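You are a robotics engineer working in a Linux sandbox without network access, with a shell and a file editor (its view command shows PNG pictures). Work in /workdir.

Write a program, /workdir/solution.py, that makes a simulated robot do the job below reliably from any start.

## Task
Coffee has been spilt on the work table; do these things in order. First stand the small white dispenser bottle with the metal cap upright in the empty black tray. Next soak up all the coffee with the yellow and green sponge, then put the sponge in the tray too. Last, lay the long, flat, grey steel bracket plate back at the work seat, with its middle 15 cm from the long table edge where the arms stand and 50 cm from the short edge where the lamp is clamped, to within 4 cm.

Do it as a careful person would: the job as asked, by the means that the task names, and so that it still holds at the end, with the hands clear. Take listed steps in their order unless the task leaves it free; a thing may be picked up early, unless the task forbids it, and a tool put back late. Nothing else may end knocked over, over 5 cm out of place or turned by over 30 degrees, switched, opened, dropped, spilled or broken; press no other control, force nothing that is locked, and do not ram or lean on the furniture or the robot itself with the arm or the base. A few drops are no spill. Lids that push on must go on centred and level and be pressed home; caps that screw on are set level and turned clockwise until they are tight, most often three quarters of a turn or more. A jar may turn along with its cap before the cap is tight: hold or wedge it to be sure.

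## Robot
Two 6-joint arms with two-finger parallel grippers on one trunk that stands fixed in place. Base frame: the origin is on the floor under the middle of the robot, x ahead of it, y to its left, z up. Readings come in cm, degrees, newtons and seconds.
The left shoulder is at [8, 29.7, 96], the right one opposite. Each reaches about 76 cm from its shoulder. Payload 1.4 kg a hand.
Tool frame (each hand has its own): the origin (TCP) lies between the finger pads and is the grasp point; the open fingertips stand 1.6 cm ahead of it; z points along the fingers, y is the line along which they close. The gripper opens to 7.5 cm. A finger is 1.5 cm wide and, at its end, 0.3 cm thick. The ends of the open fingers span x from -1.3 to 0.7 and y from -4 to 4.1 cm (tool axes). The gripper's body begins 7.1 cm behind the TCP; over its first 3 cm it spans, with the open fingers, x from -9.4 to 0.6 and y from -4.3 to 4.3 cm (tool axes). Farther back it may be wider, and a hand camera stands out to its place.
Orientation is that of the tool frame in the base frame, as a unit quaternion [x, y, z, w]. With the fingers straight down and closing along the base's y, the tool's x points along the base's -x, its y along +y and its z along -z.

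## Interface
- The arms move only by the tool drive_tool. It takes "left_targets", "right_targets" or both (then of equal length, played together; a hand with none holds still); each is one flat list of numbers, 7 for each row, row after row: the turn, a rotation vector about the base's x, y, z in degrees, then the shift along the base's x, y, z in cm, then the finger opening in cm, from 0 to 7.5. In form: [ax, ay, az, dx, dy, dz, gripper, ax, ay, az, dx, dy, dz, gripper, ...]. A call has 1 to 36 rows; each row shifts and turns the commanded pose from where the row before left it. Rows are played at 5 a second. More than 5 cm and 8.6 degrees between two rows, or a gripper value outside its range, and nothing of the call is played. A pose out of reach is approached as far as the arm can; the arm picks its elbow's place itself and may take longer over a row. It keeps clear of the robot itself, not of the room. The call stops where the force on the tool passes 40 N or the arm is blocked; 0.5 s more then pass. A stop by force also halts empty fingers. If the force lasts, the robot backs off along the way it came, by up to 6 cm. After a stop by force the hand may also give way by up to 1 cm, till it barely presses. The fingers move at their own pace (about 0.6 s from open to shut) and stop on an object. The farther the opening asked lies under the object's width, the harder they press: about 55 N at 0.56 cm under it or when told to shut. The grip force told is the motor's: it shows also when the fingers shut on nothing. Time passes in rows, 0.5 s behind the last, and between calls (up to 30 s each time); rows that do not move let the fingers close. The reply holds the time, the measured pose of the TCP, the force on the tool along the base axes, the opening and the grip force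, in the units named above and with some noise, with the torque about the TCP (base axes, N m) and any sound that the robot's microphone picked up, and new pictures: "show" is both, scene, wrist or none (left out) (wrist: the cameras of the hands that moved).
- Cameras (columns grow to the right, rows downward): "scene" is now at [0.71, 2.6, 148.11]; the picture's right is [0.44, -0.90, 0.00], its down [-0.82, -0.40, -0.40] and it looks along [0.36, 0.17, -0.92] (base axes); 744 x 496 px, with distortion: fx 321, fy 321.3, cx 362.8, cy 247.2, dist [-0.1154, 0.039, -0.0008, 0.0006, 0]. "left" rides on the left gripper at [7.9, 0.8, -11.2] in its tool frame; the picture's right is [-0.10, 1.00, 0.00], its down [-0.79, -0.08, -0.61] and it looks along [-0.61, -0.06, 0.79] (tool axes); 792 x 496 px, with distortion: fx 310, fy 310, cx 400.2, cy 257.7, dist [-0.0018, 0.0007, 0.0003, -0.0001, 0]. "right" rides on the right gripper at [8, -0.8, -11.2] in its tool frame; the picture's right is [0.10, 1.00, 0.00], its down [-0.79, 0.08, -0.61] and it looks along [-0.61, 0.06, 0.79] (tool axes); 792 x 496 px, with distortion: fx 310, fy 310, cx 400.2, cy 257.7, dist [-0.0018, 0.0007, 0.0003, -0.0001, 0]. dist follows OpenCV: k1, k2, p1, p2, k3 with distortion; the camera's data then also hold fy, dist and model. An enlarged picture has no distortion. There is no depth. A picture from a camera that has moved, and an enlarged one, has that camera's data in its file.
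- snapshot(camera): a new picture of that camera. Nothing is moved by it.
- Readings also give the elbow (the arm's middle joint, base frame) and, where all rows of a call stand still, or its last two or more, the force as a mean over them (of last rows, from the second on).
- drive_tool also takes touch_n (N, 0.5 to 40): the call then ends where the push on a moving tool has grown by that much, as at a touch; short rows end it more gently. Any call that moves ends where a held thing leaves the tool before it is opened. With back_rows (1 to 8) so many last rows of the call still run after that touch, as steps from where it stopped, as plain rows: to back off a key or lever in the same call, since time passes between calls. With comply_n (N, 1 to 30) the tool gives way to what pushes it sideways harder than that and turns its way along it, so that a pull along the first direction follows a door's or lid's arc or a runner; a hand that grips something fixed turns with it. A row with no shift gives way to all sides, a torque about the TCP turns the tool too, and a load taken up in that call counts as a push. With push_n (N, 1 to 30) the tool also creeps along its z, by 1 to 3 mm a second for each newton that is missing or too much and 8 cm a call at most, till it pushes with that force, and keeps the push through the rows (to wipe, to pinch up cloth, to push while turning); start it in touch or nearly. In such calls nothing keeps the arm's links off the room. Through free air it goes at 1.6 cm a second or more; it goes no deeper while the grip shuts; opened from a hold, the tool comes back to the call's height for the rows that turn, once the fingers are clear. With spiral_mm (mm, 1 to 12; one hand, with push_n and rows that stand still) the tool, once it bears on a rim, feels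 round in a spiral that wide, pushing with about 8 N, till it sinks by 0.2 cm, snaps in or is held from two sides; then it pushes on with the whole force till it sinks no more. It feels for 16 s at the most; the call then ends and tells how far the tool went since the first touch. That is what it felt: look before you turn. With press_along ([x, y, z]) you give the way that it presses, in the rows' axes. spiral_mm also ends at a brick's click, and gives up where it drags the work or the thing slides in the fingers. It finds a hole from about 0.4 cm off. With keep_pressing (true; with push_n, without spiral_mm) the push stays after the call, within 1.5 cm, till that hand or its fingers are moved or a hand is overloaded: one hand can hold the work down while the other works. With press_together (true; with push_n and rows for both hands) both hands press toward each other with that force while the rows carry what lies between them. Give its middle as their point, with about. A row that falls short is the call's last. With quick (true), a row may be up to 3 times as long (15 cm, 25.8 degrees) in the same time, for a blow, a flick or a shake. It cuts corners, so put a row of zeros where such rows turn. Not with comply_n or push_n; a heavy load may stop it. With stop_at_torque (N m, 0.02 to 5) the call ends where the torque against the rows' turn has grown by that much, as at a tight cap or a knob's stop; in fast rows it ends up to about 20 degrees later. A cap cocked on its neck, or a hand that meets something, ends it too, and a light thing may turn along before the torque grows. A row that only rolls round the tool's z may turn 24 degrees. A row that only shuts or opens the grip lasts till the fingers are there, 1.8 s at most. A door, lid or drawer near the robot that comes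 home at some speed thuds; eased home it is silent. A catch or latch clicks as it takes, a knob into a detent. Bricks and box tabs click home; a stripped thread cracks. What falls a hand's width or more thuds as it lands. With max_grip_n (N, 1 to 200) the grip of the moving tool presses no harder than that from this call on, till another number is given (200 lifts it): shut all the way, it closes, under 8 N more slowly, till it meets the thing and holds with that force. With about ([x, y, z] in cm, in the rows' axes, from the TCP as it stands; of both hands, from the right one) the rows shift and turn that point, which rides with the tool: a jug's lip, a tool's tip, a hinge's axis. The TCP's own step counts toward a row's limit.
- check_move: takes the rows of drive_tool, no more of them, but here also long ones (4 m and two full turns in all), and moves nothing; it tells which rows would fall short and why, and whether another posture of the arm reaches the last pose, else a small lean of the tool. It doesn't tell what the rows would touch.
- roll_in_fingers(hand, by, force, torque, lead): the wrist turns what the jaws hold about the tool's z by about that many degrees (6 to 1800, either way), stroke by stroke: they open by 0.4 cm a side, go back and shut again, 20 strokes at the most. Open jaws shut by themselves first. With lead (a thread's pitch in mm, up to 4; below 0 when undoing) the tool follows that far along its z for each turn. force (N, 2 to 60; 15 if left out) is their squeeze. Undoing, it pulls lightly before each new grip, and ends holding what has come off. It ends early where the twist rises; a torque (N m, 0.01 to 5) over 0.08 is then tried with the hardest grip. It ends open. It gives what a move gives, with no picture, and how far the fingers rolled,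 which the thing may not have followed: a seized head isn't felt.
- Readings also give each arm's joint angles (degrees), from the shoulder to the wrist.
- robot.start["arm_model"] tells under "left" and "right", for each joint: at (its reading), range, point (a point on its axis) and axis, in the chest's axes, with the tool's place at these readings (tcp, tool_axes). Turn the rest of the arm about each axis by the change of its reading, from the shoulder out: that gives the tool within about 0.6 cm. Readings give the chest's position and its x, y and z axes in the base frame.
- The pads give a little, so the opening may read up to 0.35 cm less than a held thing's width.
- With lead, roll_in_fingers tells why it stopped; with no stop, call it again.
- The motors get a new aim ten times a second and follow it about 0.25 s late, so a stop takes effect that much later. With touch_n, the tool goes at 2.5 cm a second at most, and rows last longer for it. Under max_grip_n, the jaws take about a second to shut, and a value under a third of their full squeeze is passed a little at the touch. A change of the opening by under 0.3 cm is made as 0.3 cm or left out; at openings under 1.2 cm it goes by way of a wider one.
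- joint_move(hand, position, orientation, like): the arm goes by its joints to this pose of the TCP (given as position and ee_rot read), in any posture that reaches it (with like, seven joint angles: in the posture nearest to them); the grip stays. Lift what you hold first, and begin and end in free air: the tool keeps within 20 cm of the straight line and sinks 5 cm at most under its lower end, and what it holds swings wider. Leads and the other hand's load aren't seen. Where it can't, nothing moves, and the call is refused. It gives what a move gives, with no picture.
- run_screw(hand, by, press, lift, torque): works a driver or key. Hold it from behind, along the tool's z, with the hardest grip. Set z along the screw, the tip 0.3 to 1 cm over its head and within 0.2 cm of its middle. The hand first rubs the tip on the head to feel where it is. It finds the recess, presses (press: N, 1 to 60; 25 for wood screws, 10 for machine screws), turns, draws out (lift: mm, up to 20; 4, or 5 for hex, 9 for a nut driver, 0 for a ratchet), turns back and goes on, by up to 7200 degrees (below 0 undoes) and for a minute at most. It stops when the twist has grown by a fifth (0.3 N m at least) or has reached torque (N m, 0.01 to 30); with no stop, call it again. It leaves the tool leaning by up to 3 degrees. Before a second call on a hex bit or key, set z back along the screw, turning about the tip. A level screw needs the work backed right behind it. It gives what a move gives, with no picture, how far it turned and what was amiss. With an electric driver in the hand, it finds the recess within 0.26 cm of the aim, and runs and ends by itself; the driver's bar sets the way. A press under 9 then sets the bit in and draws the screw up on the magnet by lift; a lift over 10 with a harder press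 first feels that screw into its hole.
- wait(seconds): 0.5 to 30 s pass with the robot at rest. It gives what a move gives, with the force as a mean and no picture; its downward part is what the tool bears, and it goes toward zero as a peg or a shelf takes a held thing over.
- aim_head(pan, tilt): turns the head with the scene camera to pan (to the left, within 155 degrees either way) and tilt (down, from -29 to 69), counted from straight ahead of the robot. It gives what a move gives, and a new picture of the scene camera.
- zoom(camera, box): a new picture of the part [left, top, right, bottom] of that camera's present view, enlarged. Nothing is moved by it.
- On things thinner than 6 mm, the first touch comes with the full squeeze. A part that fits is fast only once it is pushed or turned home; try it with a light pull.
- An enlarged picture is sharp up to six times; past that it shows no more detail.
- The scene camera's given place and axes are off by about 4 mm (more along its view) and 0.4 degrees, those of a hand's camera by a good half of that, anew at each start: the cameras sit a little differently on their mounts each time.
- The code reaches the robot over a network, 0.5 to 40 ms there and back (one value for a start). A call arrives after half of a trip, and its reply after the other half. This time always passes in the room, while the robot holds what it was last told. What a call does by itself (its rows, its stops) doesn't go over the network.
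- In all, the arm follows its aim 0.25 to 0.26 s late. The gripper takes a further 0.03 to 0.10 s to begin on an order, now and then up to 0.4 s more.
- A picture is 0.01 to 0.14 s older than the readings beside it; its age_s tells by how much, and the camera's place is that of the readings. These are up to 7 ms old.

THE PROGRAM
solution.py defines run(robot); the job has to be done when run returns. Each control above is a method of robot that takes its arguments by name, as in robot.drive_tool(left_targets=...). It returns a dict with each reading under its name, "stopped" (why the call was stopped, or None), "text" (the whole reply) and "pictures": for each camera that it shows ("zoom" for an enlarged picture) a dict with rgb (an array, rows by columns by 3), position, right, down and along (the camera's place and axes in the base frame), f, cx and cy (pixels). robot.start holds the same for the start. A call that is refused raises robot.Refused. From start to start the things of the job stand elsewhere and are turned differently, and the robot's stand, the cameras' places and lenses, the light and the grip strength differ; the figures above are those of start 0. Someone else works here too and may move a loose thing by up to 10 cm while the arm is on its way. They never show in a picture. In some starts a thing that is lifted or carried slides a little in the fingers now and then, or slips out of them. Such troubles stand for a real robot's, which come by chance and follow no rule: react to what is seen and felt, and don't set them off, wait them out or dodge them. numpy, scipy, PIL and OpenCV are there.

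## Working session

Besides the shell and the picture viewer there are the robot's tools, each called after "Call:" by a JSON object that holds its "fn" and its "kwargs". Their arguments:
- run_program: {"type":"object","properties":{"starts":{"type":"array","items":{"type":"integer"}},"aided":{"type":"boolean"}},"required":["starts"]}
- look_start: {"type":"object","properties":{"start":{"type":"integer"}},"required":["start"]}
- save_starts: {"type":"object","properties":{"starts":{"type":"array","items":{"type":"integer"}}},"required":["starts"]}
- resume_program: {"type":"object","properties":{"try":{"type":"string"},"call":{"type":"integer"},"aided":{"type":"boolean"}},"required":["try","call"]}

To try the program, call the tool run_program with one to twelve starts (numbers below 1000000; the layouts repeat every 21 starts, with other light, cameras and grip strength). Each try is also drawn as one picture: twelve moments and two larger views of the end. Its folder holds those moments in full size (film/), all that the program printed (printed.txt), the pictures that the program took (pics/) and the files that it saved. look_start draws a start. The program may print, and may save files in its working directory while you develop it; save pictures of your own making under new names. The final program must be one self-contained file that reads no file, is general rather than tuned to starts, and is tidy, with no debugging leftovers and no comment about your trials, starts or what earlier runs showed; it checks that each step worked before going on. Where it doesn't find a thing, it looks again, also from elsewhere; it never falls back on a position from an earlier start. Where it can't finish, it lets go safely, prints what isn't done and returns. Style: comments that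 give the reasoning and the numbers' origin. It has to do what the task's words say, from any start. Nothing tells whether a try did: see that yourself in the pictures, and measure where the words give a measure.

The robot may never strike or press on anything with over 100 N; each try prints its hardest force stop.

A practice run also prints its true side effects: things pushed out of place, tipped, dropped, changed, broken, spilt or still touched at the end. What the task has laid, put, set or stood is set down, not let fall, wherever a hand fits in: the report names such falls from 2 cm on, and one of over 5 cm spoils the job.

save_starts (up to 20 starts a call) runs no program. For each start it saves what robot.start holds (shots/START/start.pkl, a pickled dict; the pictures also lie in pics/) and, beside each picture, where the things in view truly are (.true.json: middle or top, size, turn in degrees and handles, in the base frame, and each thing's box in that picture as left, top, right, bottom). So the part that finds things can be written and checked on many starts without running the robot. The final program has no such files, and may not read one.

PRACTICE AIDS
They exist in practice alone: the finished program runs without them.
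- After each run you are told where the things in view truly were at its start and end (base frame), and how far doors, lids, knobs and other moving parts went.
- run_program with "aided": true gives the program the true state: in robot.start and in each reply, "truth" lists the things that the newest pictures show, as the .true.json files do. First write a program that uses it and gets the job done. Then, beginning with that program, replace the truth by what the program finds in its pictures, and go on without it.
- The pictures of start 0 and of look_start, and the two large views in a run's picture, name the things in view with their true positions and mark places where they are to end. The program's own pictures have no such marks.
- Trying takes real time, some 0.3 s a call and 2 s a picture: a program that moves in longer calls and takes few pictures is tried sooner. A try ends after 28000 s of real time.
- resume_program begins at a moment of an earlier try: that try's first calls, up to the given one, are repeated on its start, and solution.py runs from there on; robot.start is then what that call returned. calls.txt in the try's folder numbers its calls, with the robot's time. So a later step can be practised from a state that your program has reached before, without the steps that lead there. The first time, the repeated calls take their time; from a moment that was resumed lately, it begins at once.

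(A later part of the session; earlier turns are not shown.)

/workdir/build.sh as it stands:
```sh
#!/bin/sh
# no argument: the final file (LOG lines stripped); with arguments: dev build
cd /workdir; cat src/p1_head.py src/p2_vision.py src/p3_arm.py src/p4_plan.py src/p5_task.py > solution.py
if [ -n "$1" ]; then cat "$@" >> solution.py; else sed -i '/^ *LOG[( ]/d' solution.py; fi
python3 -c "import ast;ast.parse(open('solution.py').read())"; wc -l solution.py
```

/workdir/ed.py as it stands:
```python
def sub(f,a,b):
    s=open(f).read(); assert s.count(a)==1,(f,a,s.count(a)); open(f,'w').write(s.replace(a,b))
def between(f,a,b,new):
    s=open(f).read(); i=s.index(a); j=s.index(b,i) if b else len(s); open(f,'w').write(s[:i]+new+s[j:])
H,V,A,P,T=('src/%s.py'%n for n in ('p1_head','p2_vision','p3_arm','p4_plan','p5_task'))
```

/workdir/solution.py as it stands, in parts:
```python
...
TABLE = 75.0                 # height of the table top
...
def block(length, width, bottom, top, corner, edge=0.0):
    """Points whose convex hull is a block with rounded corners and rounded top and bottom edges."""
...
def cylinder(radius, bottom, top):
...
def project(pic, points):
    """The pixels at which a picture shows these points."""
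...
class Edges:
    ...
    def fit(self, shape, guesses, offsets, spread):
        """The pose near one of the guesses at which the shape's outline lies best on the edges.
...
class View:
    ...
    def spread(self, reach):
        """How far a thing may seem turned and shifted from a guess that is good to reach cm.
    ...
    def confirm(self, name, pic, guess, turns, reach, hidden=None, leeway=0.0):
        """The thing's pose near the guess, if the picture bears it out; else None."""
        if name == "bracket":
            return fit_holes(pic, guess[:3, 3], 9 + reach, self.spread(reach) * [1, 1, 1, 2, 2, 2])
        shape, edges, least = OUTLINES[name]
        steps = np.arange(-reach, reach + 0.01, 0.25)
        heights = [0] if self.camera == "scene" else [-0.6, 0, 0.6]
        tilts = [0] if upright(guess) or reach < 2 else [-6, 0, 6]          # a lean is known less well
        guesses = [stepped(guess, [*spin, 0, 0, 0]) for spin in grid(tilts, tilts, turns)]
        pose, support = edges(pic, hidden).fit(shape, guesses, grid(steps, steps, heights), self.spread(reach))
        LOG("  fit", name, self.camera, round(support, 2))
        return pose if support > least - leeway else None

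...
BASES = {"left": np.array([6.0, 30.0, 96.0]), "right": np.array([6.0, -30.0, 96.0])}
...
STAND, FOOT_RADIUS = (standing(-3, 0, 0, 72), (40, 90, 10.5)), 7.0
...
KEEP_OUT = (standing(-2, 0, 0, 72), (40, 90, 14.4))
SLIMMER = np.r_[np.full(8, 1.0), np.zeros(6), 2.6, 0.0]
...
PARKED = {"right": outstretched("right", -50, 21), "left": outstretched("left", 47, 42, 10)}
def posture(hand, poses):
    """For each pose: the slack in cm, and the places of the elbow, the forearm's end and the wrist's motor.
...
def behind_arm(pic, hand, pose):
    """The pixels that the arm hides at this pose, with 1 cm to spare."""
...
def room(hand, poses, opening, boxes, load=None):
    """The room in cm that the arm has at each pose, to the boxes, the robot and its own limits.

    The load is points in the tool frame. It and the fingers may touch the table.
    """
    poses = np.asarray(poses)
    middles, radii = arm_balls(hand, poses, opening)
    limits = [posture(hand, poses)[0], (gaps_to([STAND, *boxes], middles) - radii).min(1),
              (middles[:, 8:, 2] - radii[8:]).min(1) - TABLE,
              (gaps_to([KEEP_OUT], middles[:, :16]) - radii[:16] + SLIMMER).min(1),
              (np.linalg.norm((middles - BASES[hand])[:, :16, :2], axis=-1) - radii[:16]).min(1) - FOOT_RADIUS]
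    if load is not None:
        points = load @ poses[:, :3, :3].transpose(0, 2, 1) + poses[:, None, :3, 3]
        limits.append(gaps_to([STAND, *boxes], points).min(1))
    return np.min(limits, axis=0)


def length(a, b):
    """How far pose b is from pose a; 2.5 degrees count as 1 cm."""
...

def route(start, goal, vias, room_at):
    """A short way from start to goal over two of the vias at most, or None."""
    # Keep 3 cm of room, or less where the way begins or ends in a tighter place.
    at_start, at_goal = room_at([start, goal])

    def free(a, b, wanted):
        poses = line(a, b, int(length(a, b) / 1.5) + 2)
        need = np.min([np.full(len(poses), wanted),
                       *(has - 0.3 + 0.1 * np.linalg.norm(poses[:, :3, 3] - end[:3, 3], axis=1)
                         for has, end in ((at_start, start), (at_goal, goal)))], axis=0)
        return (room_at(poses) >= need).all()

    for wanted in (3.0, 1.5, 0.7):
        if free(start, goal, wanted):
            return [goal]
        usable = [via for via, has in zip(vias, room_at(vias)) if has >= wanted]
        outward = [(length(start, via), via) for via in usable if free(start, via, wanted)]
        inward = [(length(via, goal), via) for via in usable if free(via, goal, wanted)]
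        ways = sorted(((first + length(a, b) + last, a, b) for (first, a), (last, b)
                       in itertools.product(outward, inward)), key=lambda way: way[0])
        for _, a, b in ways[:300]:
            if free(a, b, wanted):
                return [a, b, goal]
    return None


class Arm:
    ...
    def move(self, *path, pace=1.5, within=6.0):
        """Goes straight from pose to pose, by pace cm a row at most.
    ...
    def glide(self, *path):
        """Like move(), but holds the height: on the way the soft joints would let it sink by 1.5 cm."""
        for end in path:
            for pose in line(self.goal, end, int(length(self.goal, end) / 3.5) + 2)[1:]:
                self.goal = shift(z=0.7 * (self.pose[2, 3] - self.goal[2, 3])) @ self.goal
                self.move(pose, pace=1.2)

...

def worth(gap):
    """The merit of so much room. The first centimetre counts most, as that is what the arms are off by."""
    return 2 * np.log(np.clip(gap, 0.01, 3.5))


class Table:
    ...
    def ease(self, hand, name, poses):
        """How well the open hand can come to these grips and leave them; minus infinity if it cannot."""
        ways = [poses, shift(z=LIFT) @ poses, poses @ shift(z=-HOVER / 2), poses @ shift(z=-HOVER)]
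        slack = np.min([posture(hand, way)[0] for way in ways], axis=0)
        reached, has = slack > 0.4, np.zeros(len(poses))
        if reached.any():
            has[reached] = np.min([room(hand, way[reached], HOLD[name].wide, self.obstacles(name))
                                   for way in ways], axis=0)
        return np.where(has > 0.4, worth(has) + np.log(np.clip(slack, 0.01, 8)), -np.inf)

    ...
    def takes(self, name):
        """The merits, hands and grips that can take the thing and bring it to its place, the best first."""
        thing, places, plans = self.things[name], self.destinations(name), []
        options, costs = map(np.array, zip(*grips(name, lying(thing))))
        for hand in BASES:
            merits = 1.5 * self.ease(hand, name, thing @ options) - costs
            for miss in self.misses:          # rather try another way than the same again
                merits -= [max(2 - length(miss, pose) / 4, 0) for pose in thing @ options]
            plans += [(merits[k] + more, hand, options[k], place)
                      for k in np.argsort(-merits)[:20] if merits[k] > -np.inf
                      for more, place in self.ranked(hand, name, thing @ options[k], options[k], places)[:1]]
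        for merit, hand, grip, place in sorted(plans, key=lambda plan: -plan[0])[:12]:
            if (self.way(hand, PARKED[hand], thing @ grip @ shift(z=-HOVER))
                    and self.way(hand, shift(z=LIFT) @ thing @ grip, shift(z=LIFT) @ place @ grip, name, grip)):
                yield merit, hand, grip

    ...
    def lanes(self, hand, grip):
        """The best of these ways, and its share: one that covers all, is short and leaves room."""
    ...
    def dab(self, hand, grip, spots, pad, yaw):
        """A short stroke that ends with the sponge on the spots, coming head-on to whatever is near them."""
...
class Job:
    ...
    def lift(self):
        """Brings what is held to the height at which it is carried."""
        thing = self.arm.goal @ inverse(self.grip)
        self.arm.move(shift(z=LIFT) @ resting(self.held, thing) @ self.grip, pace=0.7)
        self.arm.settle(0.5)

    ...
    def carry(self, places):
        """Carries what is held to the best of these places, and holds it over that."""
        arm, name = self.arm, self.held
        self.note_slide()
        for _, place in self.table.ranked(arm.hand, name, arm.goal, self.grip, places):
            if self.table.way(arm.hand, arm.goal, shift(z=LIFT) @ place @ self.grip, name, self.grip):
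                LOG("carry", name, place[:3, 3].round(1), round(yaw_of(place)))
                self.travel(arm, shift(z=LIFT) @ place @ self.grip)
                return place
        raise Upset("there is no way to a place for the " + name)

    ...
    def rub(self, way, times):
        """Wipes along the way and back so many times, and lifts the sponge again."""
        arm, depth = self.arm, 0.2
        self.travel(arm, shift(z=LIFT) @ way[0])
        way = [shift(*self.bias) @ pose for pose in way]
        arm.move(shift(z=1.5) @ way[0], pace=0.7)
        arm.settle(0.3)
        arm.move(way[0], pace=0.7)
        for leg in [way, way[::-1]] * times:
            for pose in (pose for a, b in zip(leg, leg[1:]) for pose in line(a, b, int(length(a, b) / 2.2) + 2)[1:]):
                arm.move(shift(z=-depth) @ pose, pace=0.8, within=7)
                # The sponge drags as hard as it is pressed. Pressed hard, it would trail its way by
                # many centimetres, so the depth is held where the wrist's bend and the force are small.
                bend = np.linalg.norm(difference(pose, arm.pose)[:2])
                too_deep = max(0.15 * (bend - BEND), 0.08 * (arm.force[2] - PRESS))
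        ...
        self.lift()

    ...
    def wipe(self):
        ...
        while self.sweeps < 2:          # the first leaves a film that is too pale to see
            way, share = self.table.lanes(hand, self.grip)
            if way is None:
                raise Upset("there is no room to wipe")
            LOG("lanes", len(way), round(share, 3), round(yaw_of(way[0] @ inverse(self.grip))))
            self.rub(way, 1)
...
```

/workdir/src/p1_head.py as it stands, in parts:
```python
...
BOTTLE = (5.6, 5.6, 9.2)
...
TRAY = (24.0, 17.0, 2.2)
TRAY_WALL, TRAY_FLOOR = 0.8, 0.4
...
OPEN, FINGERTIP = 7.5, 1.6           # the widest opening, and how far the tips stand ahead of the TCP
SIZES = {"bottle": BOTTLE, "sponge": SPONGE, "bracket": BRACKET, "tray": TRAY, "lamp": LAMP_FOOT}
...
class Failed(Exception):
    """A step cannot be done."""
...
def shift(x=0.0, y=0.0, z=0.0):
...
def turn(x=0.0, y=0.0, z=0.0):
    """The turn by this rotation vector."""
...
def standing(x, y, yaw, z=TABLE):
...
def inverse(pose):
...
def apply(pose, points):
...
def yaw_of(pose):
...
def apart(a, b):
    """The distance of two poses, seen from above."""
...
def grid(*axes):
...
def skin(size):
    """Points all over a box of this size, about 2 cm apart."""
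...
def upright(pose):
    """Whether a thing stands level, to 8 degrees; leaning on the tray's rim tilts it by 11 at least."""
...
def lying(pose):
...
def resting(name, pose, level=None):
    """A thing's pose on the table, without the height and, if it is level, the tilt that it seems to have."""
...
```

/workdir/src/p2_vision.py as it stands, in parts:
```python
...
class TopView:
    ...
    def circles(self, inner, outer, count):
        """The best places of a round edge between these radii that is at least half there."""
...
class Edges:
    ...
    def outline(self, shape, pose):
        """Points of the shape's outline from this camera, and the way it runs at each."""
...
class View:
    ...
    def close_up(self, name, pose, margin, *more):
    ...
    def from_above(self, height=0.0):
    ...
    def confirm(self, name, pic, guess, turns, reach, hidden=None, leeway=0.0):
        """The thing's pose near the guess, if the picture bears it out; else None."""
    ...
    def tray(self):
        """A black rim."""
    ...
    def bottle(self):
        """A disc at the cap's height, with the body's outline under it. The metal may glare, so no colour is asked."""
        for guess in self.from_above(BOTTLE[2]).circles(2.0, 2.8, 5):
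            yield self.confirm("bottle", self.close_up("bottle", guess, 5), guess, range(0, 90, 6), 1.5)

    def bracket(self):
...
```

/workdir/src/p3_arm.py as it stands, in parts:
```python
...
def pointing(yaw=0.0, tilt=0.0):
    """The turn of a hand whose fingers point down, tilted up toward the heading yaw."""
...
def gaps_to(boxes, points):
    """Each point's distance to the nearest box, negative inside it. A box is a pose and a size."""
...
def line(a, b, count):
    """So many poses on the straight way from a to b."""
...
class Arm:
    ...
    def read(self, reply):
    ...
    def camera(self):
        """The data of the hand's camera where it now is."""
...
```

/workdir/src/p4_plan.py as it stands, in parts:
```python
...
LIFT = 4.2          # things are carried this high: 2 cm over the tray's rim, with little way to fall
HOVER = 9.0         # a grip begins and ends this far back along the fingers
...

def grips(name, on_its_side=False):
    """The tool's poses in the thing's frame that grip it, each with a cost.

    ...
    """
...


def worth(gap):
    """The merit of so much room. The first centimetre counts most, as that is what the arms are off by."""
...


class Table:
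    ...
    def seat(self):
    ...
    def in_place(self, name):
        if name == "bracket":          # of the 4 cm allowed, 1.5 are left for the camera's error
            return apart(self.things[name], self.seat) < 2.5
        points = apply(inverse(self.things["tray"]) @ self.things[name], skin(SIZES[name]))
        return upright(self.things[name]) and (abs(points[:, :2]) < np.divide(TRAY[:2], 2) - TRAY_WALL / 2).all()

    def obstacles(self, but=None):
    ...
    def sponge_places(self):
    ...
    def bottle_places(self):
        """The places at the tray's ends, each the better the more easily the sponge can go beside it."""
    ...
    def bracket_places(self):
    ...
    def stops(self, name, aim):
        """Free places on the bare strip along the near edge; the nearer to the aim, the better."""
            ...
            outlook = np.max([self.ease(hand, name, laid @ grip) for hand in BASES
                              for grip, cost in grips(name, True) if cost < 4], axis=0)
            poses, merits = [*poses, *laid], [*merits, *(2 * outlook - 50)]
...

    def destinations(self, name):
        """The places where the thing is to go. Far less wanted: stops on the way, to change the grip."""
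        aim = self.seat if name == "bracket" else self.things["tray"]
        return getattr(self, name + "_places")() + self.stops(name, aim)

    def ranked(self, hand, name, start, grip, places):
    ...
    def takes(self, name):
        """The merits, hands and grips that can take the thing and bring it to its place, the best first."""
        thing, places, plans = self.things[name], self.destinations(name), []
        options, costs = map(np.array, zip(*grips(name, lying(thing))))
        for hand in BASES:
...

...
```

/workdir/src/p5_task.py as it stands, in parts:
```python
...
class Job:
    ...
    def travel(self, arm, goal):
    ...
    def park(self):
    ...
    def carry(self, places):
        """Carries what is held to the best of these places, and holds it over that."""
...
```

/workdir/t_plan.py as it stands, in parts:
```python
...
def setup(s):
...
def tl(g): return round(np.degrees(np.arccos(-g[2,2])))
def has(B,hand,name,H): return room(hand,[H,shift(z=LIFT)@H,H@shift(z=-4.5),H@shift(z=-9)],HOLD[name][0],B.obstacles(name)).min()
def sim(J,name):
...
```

```bash
cd /workdir && python3 - <<'E'
from ed import *
sub(P,'''        points = apply(inverse(self.things["tray"]) @ self.things[name], skin(SIZES[name]))
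        return upright(self.things[name]) and (abs(points[:, :2]) < np.divide(TRAY[:2], 2) - TRAY_WALL / 2).all()
''','''        # What stands level within the tray's outline is on its floor; 0.5 cm are left for the camera.
        points = apply(inverse(self.things["tray"]) @ self.things[name], skin(SIZES[name]))[:, :2]
        return upright(self.things[name]) and (abs(points) < np.divide(TRAY[:2], 2) + 0.5).all()
''')
sub(V,'''        """A disc at the cap's height, with the body's outline under it. The metal may glare, so no colour is asked."""
        for guess in self.from_above(BOTTLE[2]).circles(2.0, 2.8, 5):
            yield self.confirm("bottle", self.close_up("bottle", guess, 5), guess, range(0, 90, 6), 1.5)
''','''        """A disc at the cap's height, which may glare in any colour, over the body's outline."""
        leeway = 0.0 if self.camera == "scene" else -0.12          # from low down, a roll of tape is much alike
        for guess in self.from_above(BOTTLE[2]).circles(2.0, 2.8, 5):
            pic = self.close_up("bottle", guess, 5)
            yield self.confirm("bottle", pic, guess, range(0, 90, 6), 1.5, leeway=leeway)
''')
E
cat > t_lean.py <<'E'
exec(open('t_plan.py').read().split("if __name__")[0])
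import sys
rng=np.random.default_rng(int(sys.argv[1]))
for n in range(int(sys.argv[2])):
    s=rng.integers(21); J=setup(s); B=J.table; tray=B.things['tray']
    name=['bottle','sponge','sponge'][rng.integers(3)]
    if name=='sponge':
        sim(J,'bottle'); b=B.seat@shift(rng.uniform(-5,8),rng.choice([-14,14]))
        pl=B.sponge_places(); end=max(pl,key=lambda p:p[1])[0]
    else:
        b=B.things['bottle']; end=min((tray@shift(x) for x in (-6,6)),key=lambda p:apart(p,b))
    ins=lambda P:min(11.6-abs(apply(inverse(tray),P[:3,3])[0]),8.1-abs(apply(inverse(tray),P[:3,3])[1]))
    at=next(P for P in line(b,end,60) if ins(P)>0); q=apply(inverse(tray),at[:3,3])
    normal=yaw_of(tray)+(np.degrees(np.arctan2(0,q[0])) if 11.6-abs(q[0])<8.1-abs(q[1]) else np.sign(q[1])*90)
    for _ in range(30):
        inward=rng.random()<.5; h=normal+180*inward
        yw=rng.choice([0,90])+rng.uniform(-25,25); ext=abs(np.cos(np.radians(yw)))*SIZES[name][0]/2+abs(np.sin(np.radians(yw)))*SIZES[name][1]/2
        d=rng.uniform(.4,.95)*ext; tilt=np.degrees(np.arctan2(1.8 if inward else 2.2,d+ext))
        P=resting(name,standing(*at[:2,3],h)@shift(d+.4)@turn(y=tilt)@turn(z=yw))
        if gaps_to([o for o in B.obstacles(name) if o[1][2]!=TRAY[2]],apply(P,skin(SIZES[name]))).min()>0: break
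    else: continue
    B.things[name]=P
    out=f'{s} {name} {"in " if inward else "out"} {P[:2,3].round()} {round(tilt)}: '; t0=time.time()
    try:
        for hop in range(4):
            th=B.things[name]; _,hand,g=next(B.takes(name),(None,None,None))
            if hand is None: raise Failed('no take')
            arm=J.arms[hand]; h1=has(B,hand,name,th@g)
            J.travel(arm,th@g@shift(z=-HOVER)); arm.goal=shift(z=LIFT)@th@g; J.arm,J.held,J.grip=arm,name,g
            p=J.carry(B.destinations(name)); B.things[name]=p; J.arm=J.held=None; arm.goal=p@g@shift(z=-HOVER); J.park()
            out+=f'{hand[0]}{tl(g)} {h1:.1f}/{has(B,hand,name,p@g):.1f} {"tray" if B.in_place(name) else "stop"}|'
            if B.in_place(name): break
    except (Upset,Failed) as e: out+=f'FAIL {e}'
    print(out,round(time.time()-t0),flush=True)
E
(timeout 550 python3 t_lean.py 1 30 > v/lie1.txt & timeout 550 python3 t_lean.py 2 30 > v/lie2.txt; wait); cat v/lie1.txt v/lie2.txt | wc -l; cat v/lie1.txt v/lie2.txt | grep -v '^[^|]*tray|'
```

```text
60
6 sponge in  [54. -9.] 12: FAIL no take 0
5 sponge in  [41. -1.] 11: FAIL no take 0
13 sponge in  [44. 22.] 18: FAIL no take 0
13 sponge in  [44. 19.] 11: FAIL no take 0
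0 sponge in  [47.  7.] 11: FAIL no take 0
19 sponge in  [53.  5.] 16: FAIL no take 0
```

```bash
cd /workdir && python3 - <<'E'
from ed import *
between(P,"def grips(","def worth",'''def grips(name, pose=np.eye(4)):
    """The tool's poses in the thing's frame that grip it at such a pose, each with a cost.

    Tilt is for reach; it ends where the hand's camera would meet the table.
    """
    if lying(pose):          # the bottle: the more nearly from its cap's side, the easier it is stood up
        for tilt, yaw, skew, roll in grid(range(40, 136, 5), range(0, 360, 90), (0, -10, 10), (0, 180)):
            place = turn(z=yaw) @ shift(-0.7, 0, 5 if tilt < 90 else 4)
            yield place @ pointing(skew, tilt) @ turn(z=roll), tilt / 12 + abs(skew) / 12
    elif name == "bottle":          # by the body's flat sides, above its centre of mass
        for tilt, yaw, skew in grid(range(0, 61, 5), range(0, 360, 90), (0, -10, 10)):
            cost = abs(tilt - 15) / 30 + abs(skew) / 12
            yield shift(z=max(5, tilt / 10)) @ pointing(yaw + skew, tilt), cost
    else:          # across the width; the tips just over the table, or on it for the thin plate
        heights = [0.0] if name == "bracket" else [0.7] if upright(pose) else [0.7, 1.6]          # over a rim
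        for height, tilt, yaw in grid(heights, (0, 10, 20, 30, 35, 40, 45), (0, 180)):
            tip = apply(pointing(0, tilt), [0.7, 0, FINGERTIP])          # the fingers' lowest corner
            place = shift(0 if height else -tip[0], 0, height - tip[2])
            yield turn(z=yaw) @ place @ pointing(0, tilt), tilt / 25 + 3 * (height > 1)


''')
sub(P,"grips(name, True) if","grips(name, thing) if")
sub(P,"grips(name, lying(thing))","grips(name, thing)")
E
(timeout 550 python3 t_lean.py 1 30 > v/lie1.txt & timeout 550 python3 t_lean.py 2 30 > v/lie2.txt; wait); cat v/lie1.txt v/lie2.txt | wc -l; cat v/lie1.txt v/lie2.txt | grep -v '^[^|]*tray|'
```

```text
60
6 sponge in  [54. -9.] 12: FAIL no take 0
5 sponge in  [41. -1.] 11: FAIL no take 0
13 sponge in  [44. 22.] 18: FAIL no take 0
19 sponge in  [53.  5.] 16: FAIL no take 0
```

```bash
cd /workdir && ./build.sh && awk 'length>110 {print FILENAME": "FNR": "length": "$0}' src/p*.py | grep -v 'LOG'; python3 -m pyflakes solution.py 2>&1 | head; grep -n "LOG" solution.py
```

```text
1474 solution.py
src/p1_head.py: 147: 111: BOTTLE_SHAPE = [np.vstack([cylinder(2.55, 9.0, 9.2), cylinder(1.9, 8.6, 9.0)]),          # the cap, a flat cone
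src/p2_vision.py: 78: 116:         gx, gy = (cv2.Sobel(self.colour, cv2.CV_32F, *order, scale=1 / 8 / self.cell) for order in ((0, 1), (1, 0)))
src/p2_vision.py: 303: 114:         uv = project(pic, apply(tool, grid(np.linspace(-0.7, 0.1, 9), side * opening / 2 + offsets, [FINGERTIP])))
src/p2_vision.py: 358: 111:         pose, support = edges(pic, hidden).fit(shape, guesses, grid(steps, steps, heights), self.spread(reach))
src/p2_vision.py: 368: 113:             turns += [turn(z=heading) @ turn(y=tilt) for heading, tilt in grid(range(0, 360, 10), [76, 90, 104])]
src/p2_vision.py: 400: 112:         leeway = 0.0 if self.camera == "scene" else -0.12          # from low down, a roll of tape is much alike
src/p3_arm.py: 106: 111:               (np.linalg.norm((middles - BASES[hand])[:, :16, :2], axis=-1) - radii[:16]).min(1) - FOOT_RADIUS]
src/p3_arm.py: 252: 111:         """Opens or shuts. A stop leaves the hand slack, so it may go on; the outcome shows in the readings."""
src/p4_plan.py: 181: 112:                     and self.way(hand, shift(z=LIFT) @ thing @ grip, shift(z=LIFT) @ place @ grip, name, grip)):
src/p4_plan.py: 241: 120:         strokes = [line(shift(5 * np.cos(way), 5 * np.sin(way)) @ end, end, 4) for way in np.radians(range(0, 360, 20))]
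src/p5_task.py: 18: 116:         self.bias = None                       # what the hand's readings add to a place that the scene camera gives
src/p5_task.py: 162: 111:             if apart(arm.pose, pose @ grip) > 1.8:          # the pads would be on the bottle's rounded corners
src/p5_task.py: 279: 117:             for pose in (pose for a, b in zip(leg, leg[1:]) for pose in line(a, b, int(length(a, b) / 2.2) + 2)[1:]):
src/p5_task.py: 297: 114:                     if not behind_arm(view.pic, self.arm.hand, shift(z=LIFT) @ pose @ self.grip)[rows, cols].any()
src/p5_task.py: 300: 114:         spots = spots[gaps_to(self.table.obstacles("sponge"), spots) > 0.3]          # the bracket has a tan label
src/p5_task.py: 340: 115:                 way = self.table.dab(hand, self.grip, spots[near], pad, yaw_of(self.arm.goal @ inverse(self.grip)))
src/p5_task.py: 347: 112:         if area > (1.5 if self.regripped else 0):          # cm²; a drop out of reach shall not hold up the rest
python3.13: No module named pyflakes
```

```bash
cd /workdir && cp -r src v/src_ctx7a && python3 - <<'E'
from ed import *
sub(H,'''BOTTLE_SHAPE = [np.vstack([cylinder(2.55, 9.0, 9.2), cylinder(1.9, 8.6, 9.0)]),          # the cap, a flat cone
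                cylinder(1.9, 7.5, 8.6), block(5.6, 5.6, 0.0, 7.5, 0.7, 0.6)]''',
'''BOTTLE_SHAPE = [np.vstack([cylinder(2.55, 9.0, 9.2), cylinder(1.9, 8.6, 9.0)]),          # cap
                cylinder(1.9, 7.5, 8.6), block(5.6, 5.6, 0.0, 7.5, 0.7, 0.6)]            # neck and body''')
sub(V,'''        gx, gy = (cv2.Sobel(self.colour, cv2.CV_32F, *order, scale=1 / 8 / self.cell) for order in ((0, 1), (1, 0)))
''','''        gx, gy = (cv2.Sobel(self.colour, cv2.CV_32F, *order, scale=1 / 8 / self.cell)
                  for order in ((0, 1), (1, 0)))
''')
sub(V,'''        uv = project(pic, apply(tool, grid(np.linspace(-0.7, 0.1, 9), side * opening / 2 + offsets, [FINGERTIP])))
''','''        tip = grid(np.linspace(-0.7, 0.1, 9), side * opening / 2 + offsets, [FINGERTIP])
        uv = project(pic, apply(tool, tip))
''')
sub(V,'''        heights = [0] if self.camera == "scene" else [-0.6, 0, 0.6]
''','''        offsets = grid(steps, steps, [0] if self.camera == "scene" else [-0.6, 0, 0.6])
''')
sub(V,"fit(shape, guesses, grid(steps, steps, heights), self.spread(reach))","fit(shape, guesses, offsets, self.spread(reach))")
sub(V,'''            turns += [turn(z=heading) @ turn(y=tilt) for heading, tilt in grid(range(0, 360, 10), [76, 90, 104])]
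''','''            turns += [turn(z=heading) @ turn(y=tilt)
                      for heading, tilt in grid(range(0, 360, 10), [76, 90, 104])]
''')
sub(V,"# from low down, a roll of tape is much alike","# from low down, a roll of tape is like it")
sub(A,'''    limits = [posture(hand, poses)[0], (gaps_to([STAND, *boxes], middles) - radii).min(1),
              (middles[:, 8:, 2] - radii[8:]).min(1) - TABLE,
              (gaps_to([KEEP_OUT], middles[:, :16]) - radii[:16] + SLIMMER).min(1),
              (np.linalg.norm((middles - BASES[hand])[:, :16, :2], axis=-1) - radii[:16]).min(1) - FOOT_RADIUS]
''','''    from_foot = np.linalg.norm((middles - BASES[hand])[..., :2], axis=-1) - FOOT_RADIUS
    limits = [posture(hand, poses)[0],
              (gaps_to([STAND, *boxes], middles) - radii).min(1),
              (middles[..., 2] - TABLE - radii)[:, 8:].min(1),
              (gaps_to([KEEP_OUT], middles[:, :16]) - radii[:16] + SLIMMER).min(1),
              (from_foot - radii)[:, :16].min(1)]
''')
sub(A,'''"""Opens or shuts. A stop leaves the hand slack, so it may go on; the outcome shows in the readings."""''','''"""Opens or shuts. A stop leaves the hand slack, so it may go on; the readings show the outcome."""''')
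sub(P,'''            if (self.way(hand, PARKED[hand], thing @ grip @ shift(z=-HOVER))
                    and self.way(hand, shift(z=LIFT) @ thing @ grip, shift(z=LIFT) @ place @ grip, name, grip)):
''','''            if (self.way(hand, PARKED[hand], thing @ grip @ shift(z=-HOVER))
                    and self.way(hand, lifted(thing @ grip), lifted(place @ grip), name, grip)):
''')
sub(P,'''def worth(gap):''','''def lifted(pose):
    return shift(z=LIFT) @ pose


def worth(gap):''')
sub(P,"ways = [poses, shift(z=LIFT) @ poses,","ways = [poses, lifted(poses),")
sub(P,'''        strokes = [line(shift(5 * np.cos(way), 5 * np.sin(way)) @ end, end, 4) for way in np.radians(range(0, 360, 20))]
''','''        strokes = [line(shift(5 * np.cos(way), 5 * np.sin(way)) @ end, end, 4)
                   for way in np.radians(range(0, 360, 20))]
''')
sub(T,"# what the hand's readings add to a place that the scene camera gives","# what the hand's readings add to the scene camera's places")
sub(T,"# the pads would be on the bottle's rounded corners","# the pads would be on its rounded corners")
sub(T,'''            for pose in (pose for a, b in zip(leg, leg[1:]) for pose in line(a, b, int(length(a, b) / 2.2) + 2)[1:]):
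''','''            for pose in (pose for a, b in zip(leg, leg[1:]) for pose in stages(a, b, 2.2)):
''')
sub(A,'''def route(start''','''def stages(a, b, spacing):
    """The poses after a on the straight way to b, at most so far apart."""
    return line(a, b, int(length(a, b) / spacing) + 2)[1:]


def route(start''')
sub(A,"for pose in line(self.goal, end, int(length(self.goal, end) / 3.5) + 2)[1:]:","for pose in stages(self.goal, end, 3.5):")
sub(T,"if not behind_arm(view.pic, self.arm.hand, shift(z=LIFT) @ pose @ self.grip)[rows, cols].any()","if not behind_arm(view.pic, self.arm.hand, lifted(pose @ self.grip))[rows, cols].any()")
sub(T,'''        spots = spots[gaps_to(self.table.obstacles("sponge"), spots) > 0.3]          # the bracket has a tan label
''','''        # What lies on a thing is no coffee: the bracket has a tan label.
        spots = spots[gaps_to(self.table.obstacles("sponge"), spots) > 0.3]
''')
sub(T,'''                way = self.table.dab(hand, self.grip, spots[near], pad, yaw_of(self.arm.goal @ inverse(self.grip)))
''','''                yaw = yaw_of(self.arm.goal @ inverse(self.grip))
                way = self.table.dab(hand, self.grip, spots[near], pad, yaw)
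''')
sub(T,'''        if area > (1.5 if self.regripped else 0):          # cm²; a drop out of reach shall not hold up the rest
''','''        # Another grip may get at what is left. After that, a mere drop shall not hold up the rest.
        if area > (1.5 if self.regripped else 0):
''')
sub(T,"self.arm.move(shift(z=LIFT) @ resting(self.held, thing) @ self.grip, pace=0.7)","self.arm.move(lifted(resting(self.held, thing) @ self.grip), pace=0.7)")
sub(T,"arm.goal, shift(z=LIFT) @ place @ self.grip, name, self.grip):","arm.goal, lifted(place @ self.grip), name, self.grip):")
sub(T,"self.travel(arm, shift(z=LIFT) @ place @ self.grip)","self.travel(arm, lifted(place @ self.grip))")
sub(T,"self.travel(arm, shift(z=LIFT) @ way[0])","self.travel(arm, lifted(way[0]))")
sub(T,"way, share = self.table.lanes(hand, self.grip)","way, _ = self.table.lanes(hand, self.grip)")
sub(T,"round(share, 3)","round(_, 3)")
E
./build.sh; awk 'length>110' solution.py
cat > lint.py <<'E'
import ast,re,collections
src=open('solution.py').read(); t=ast.parse(src)
names=collections.Counter(re.findall(r'\w+',src))
for n in ast.walk(t):
    if isinstance(n,(ast.FunctionDef,ast.ClassDef)) and names[n.name]<2: print('unused def',n.name)
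    if isinstance(n,ast.FunctionDef):
        st={x.id for x in ast.walk(n) if isinstance(x,ast.Name) and isinstance(x.ctx,ast.Store)}|{a.arg for a in n.args.args}
        ld={x.id for x in ast.walk(n) if isinstance(x,ast.Name) and isinstance(x.ctx,ast.Load)}
        for v in st-ld-{'_','self'}: print('unused var',n.name,v)
for n in t.body:
    for x in ast.walk(n) if isinstance(n,(ast.Assign,ast.Import,ast.ImportFrom)) else ():
        nm=x.id if isinstance(x,ast.Name) else (x.asname or x.name) if isinstance(x,ast.alias) else None
        if nm and names[nm]<2: print('unused global',nm)
import builtins
defined={x.id for x in ast.walk(t) if isinstance(x,ast.Name) and isinstance(x.ctx,ast.Store)}|{x.name for x in ast.walk(t) if isinstance(x,(ast.FunctionDef,ast.ClassDef,ast.ExceptHandler))}|{x.arg for x in ast.walk(t) if isinstance(x,ast.arg)}|{(x.asname or x.name) for x in ast.walk(t) if isinstance(x,ast.alias)}|set(dir(builtins))
print('undefined',{x.id for x in ast.walk(t) if isinstance(x,ast.Name)}-defined)
E
python3 lint.py; (timeout 570 python3 t_plan.py > v/plan.txt; cat v/plan.txt | cut -c1-170)
```

```text
1492 solution.py
unused def bottle_places
unused def bracket_places
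undefined set()
0 bot l50 2.8/2.1/2.4 111 6s|W24,1.000 spo l20 7.2/2.5/2.5 1111 14s|bra l30 4.3/4.3/4.2 131 2s|
1 bot l45 3.5/3.2/2.4 111 6s|W24,1.000 spo l30 3.2/3.0/2.4 1311 13s|bra l10 3.0/3.7/3.9 111 0s|
2 bot r45 1.5/3.2/2.4 313 3s|W25,1.000 spo l30 3.3/3.0/2.5 1111 16s|bra r20 3.1/3.5/8.5 333 2s|
3 bot r30 1.9/2.2/2.4 333 6s|W18,1.000 spo l0 8.3/1.3/2.5 1111 14s|bra l10 2.7/3.8/6.2 111 0s|
4 bot r45 3.8/4.0/2.4 313 5s|W18,0.993 spo l20 6.5/1.6/2.9 1311 13s|bra l20 5.2/1.7/3.5 111 0s|
5 bot r35 2.6/3.9/2.4 313 6s|W20,0.985 spo l35 3.8/3.0/2.4 1111 16s|bra r0 1.9/2.9/6.2 333 1s|
6 bot r40 3.7/2.3/2.4 313 6s|W27,0.999 spo l35 3.8/3.8/4.1 1111 10s|spo r35 3.8/3.1/1.5 333 3s|bra r0 6.8/3.9/9.8 313 1s|
7 bot r25 2.4/2.2/2.4 333 4s|W16,0.968 spo l35 3.8/2.9/2.4 1111 13s|bra r0 3.8/4.9/7.7 313 1s|
8 bot r40 5.3/2.3/2.4 313 6s|W18,0.998 spo l0 7.1/2.5/2.0 1331 16s|bra l30 4.3/2.1/3.5 111 0s|
9 bot l45 3.6/3.2/1.8 111 6s|W24,0.929 spo l30 5.0/3.0/1.9 1311 13s|bra l0 4.7/3.8/5.8 111 1s|
10 bot r60 1.4/1.8/2.4 313 6s|W23,1.000 spo l20 4.7/1.6/2.9 1311 14s|bra l30 4.3/4.3/3.6 131 2s|
11 bot r45 3.8/3.3/1.2 313 4s|W24,0.999 spo l45 1.2/1.4/1.8 1331 7s|bra r30 4.3/4.3/4.3 333 3s|
12 bot r55 1.8/2.5/2.4 313 5s|W27,1.000 spo l35 3.8/3.1/1.5 1111 14s|bra l0 1.1/7.6/7.0 111 0s|
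13 bot l40 3.8/4.0/2.4 111 5s|W21,0.996 spo l30 2.9/3.0/2.4 1311 14s|bra l0 2.9/2.9/3.6 111 0s|
14 bot r50 2.8/2.6/1.4 313 4s|W27,1.000 spo l35 3.8/2.5/1.1 1131 15s|bra r0 4.6/1.9/14.2 313 1s|
15 bot l40 3.1/4.0/2.4 111 7s|W18,0.947 spo l0 8.3/1.5/2.9 1311 16s|bra l30 3.1/2.7/2.5 111 0s|
16 bot r35 4.1/2.3/2.4 313 7s|W18,1.000 spo l0 7.9/0.9/2.4 1131 14s|bra r20 2.7/3.4/11.4 333 2s|
17 bot r45 4.1/2.5/1.8 313 5s|W20,0.988 spo l0 8.3/1.7/2.0 1111 15s|bra l0 4.7/3.4/5.9 111 1s|
18 bot l35 4.2/3.9/2.4 111 8s|W27,0.926 spo l10 8.2/1.6/2.9 1311 20s|bra l0 1.8/2.2/2.9 111 0s|
19 bot r55 1.7/2.5/2.4 313 4s|W27,1.000 spo l35 3.8/3.1/1.5 1111 14s|bra l30 4.3/4.3/6.1 111 1s|
20 bot r55 2.1/2.5/2.4 313 4s|W27,1.000 spo l35 3.8/0.9/0.8 1131 15s|bra r35 2.8/3.1/4.3 313 1s|
```

```bash
cd /workdir && python3 - <<'E'
from ed import *
sub(P,'''        aim = self.seat if name == "bracket" else self.things["tray"]
        return getattr(self, name + "_places")() + self.stops(name, aim)
''','''        if name == "bracket":
            return self.bracket_places() + self.stops(name, self.seat)
        places = self.bottle_places() if name == "bottle" else self.sponge_places()
        return places + self.stops(name, self.things["tray"])
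''')
E
./build.sh dev.py
```

```text
1531 solution.py
```

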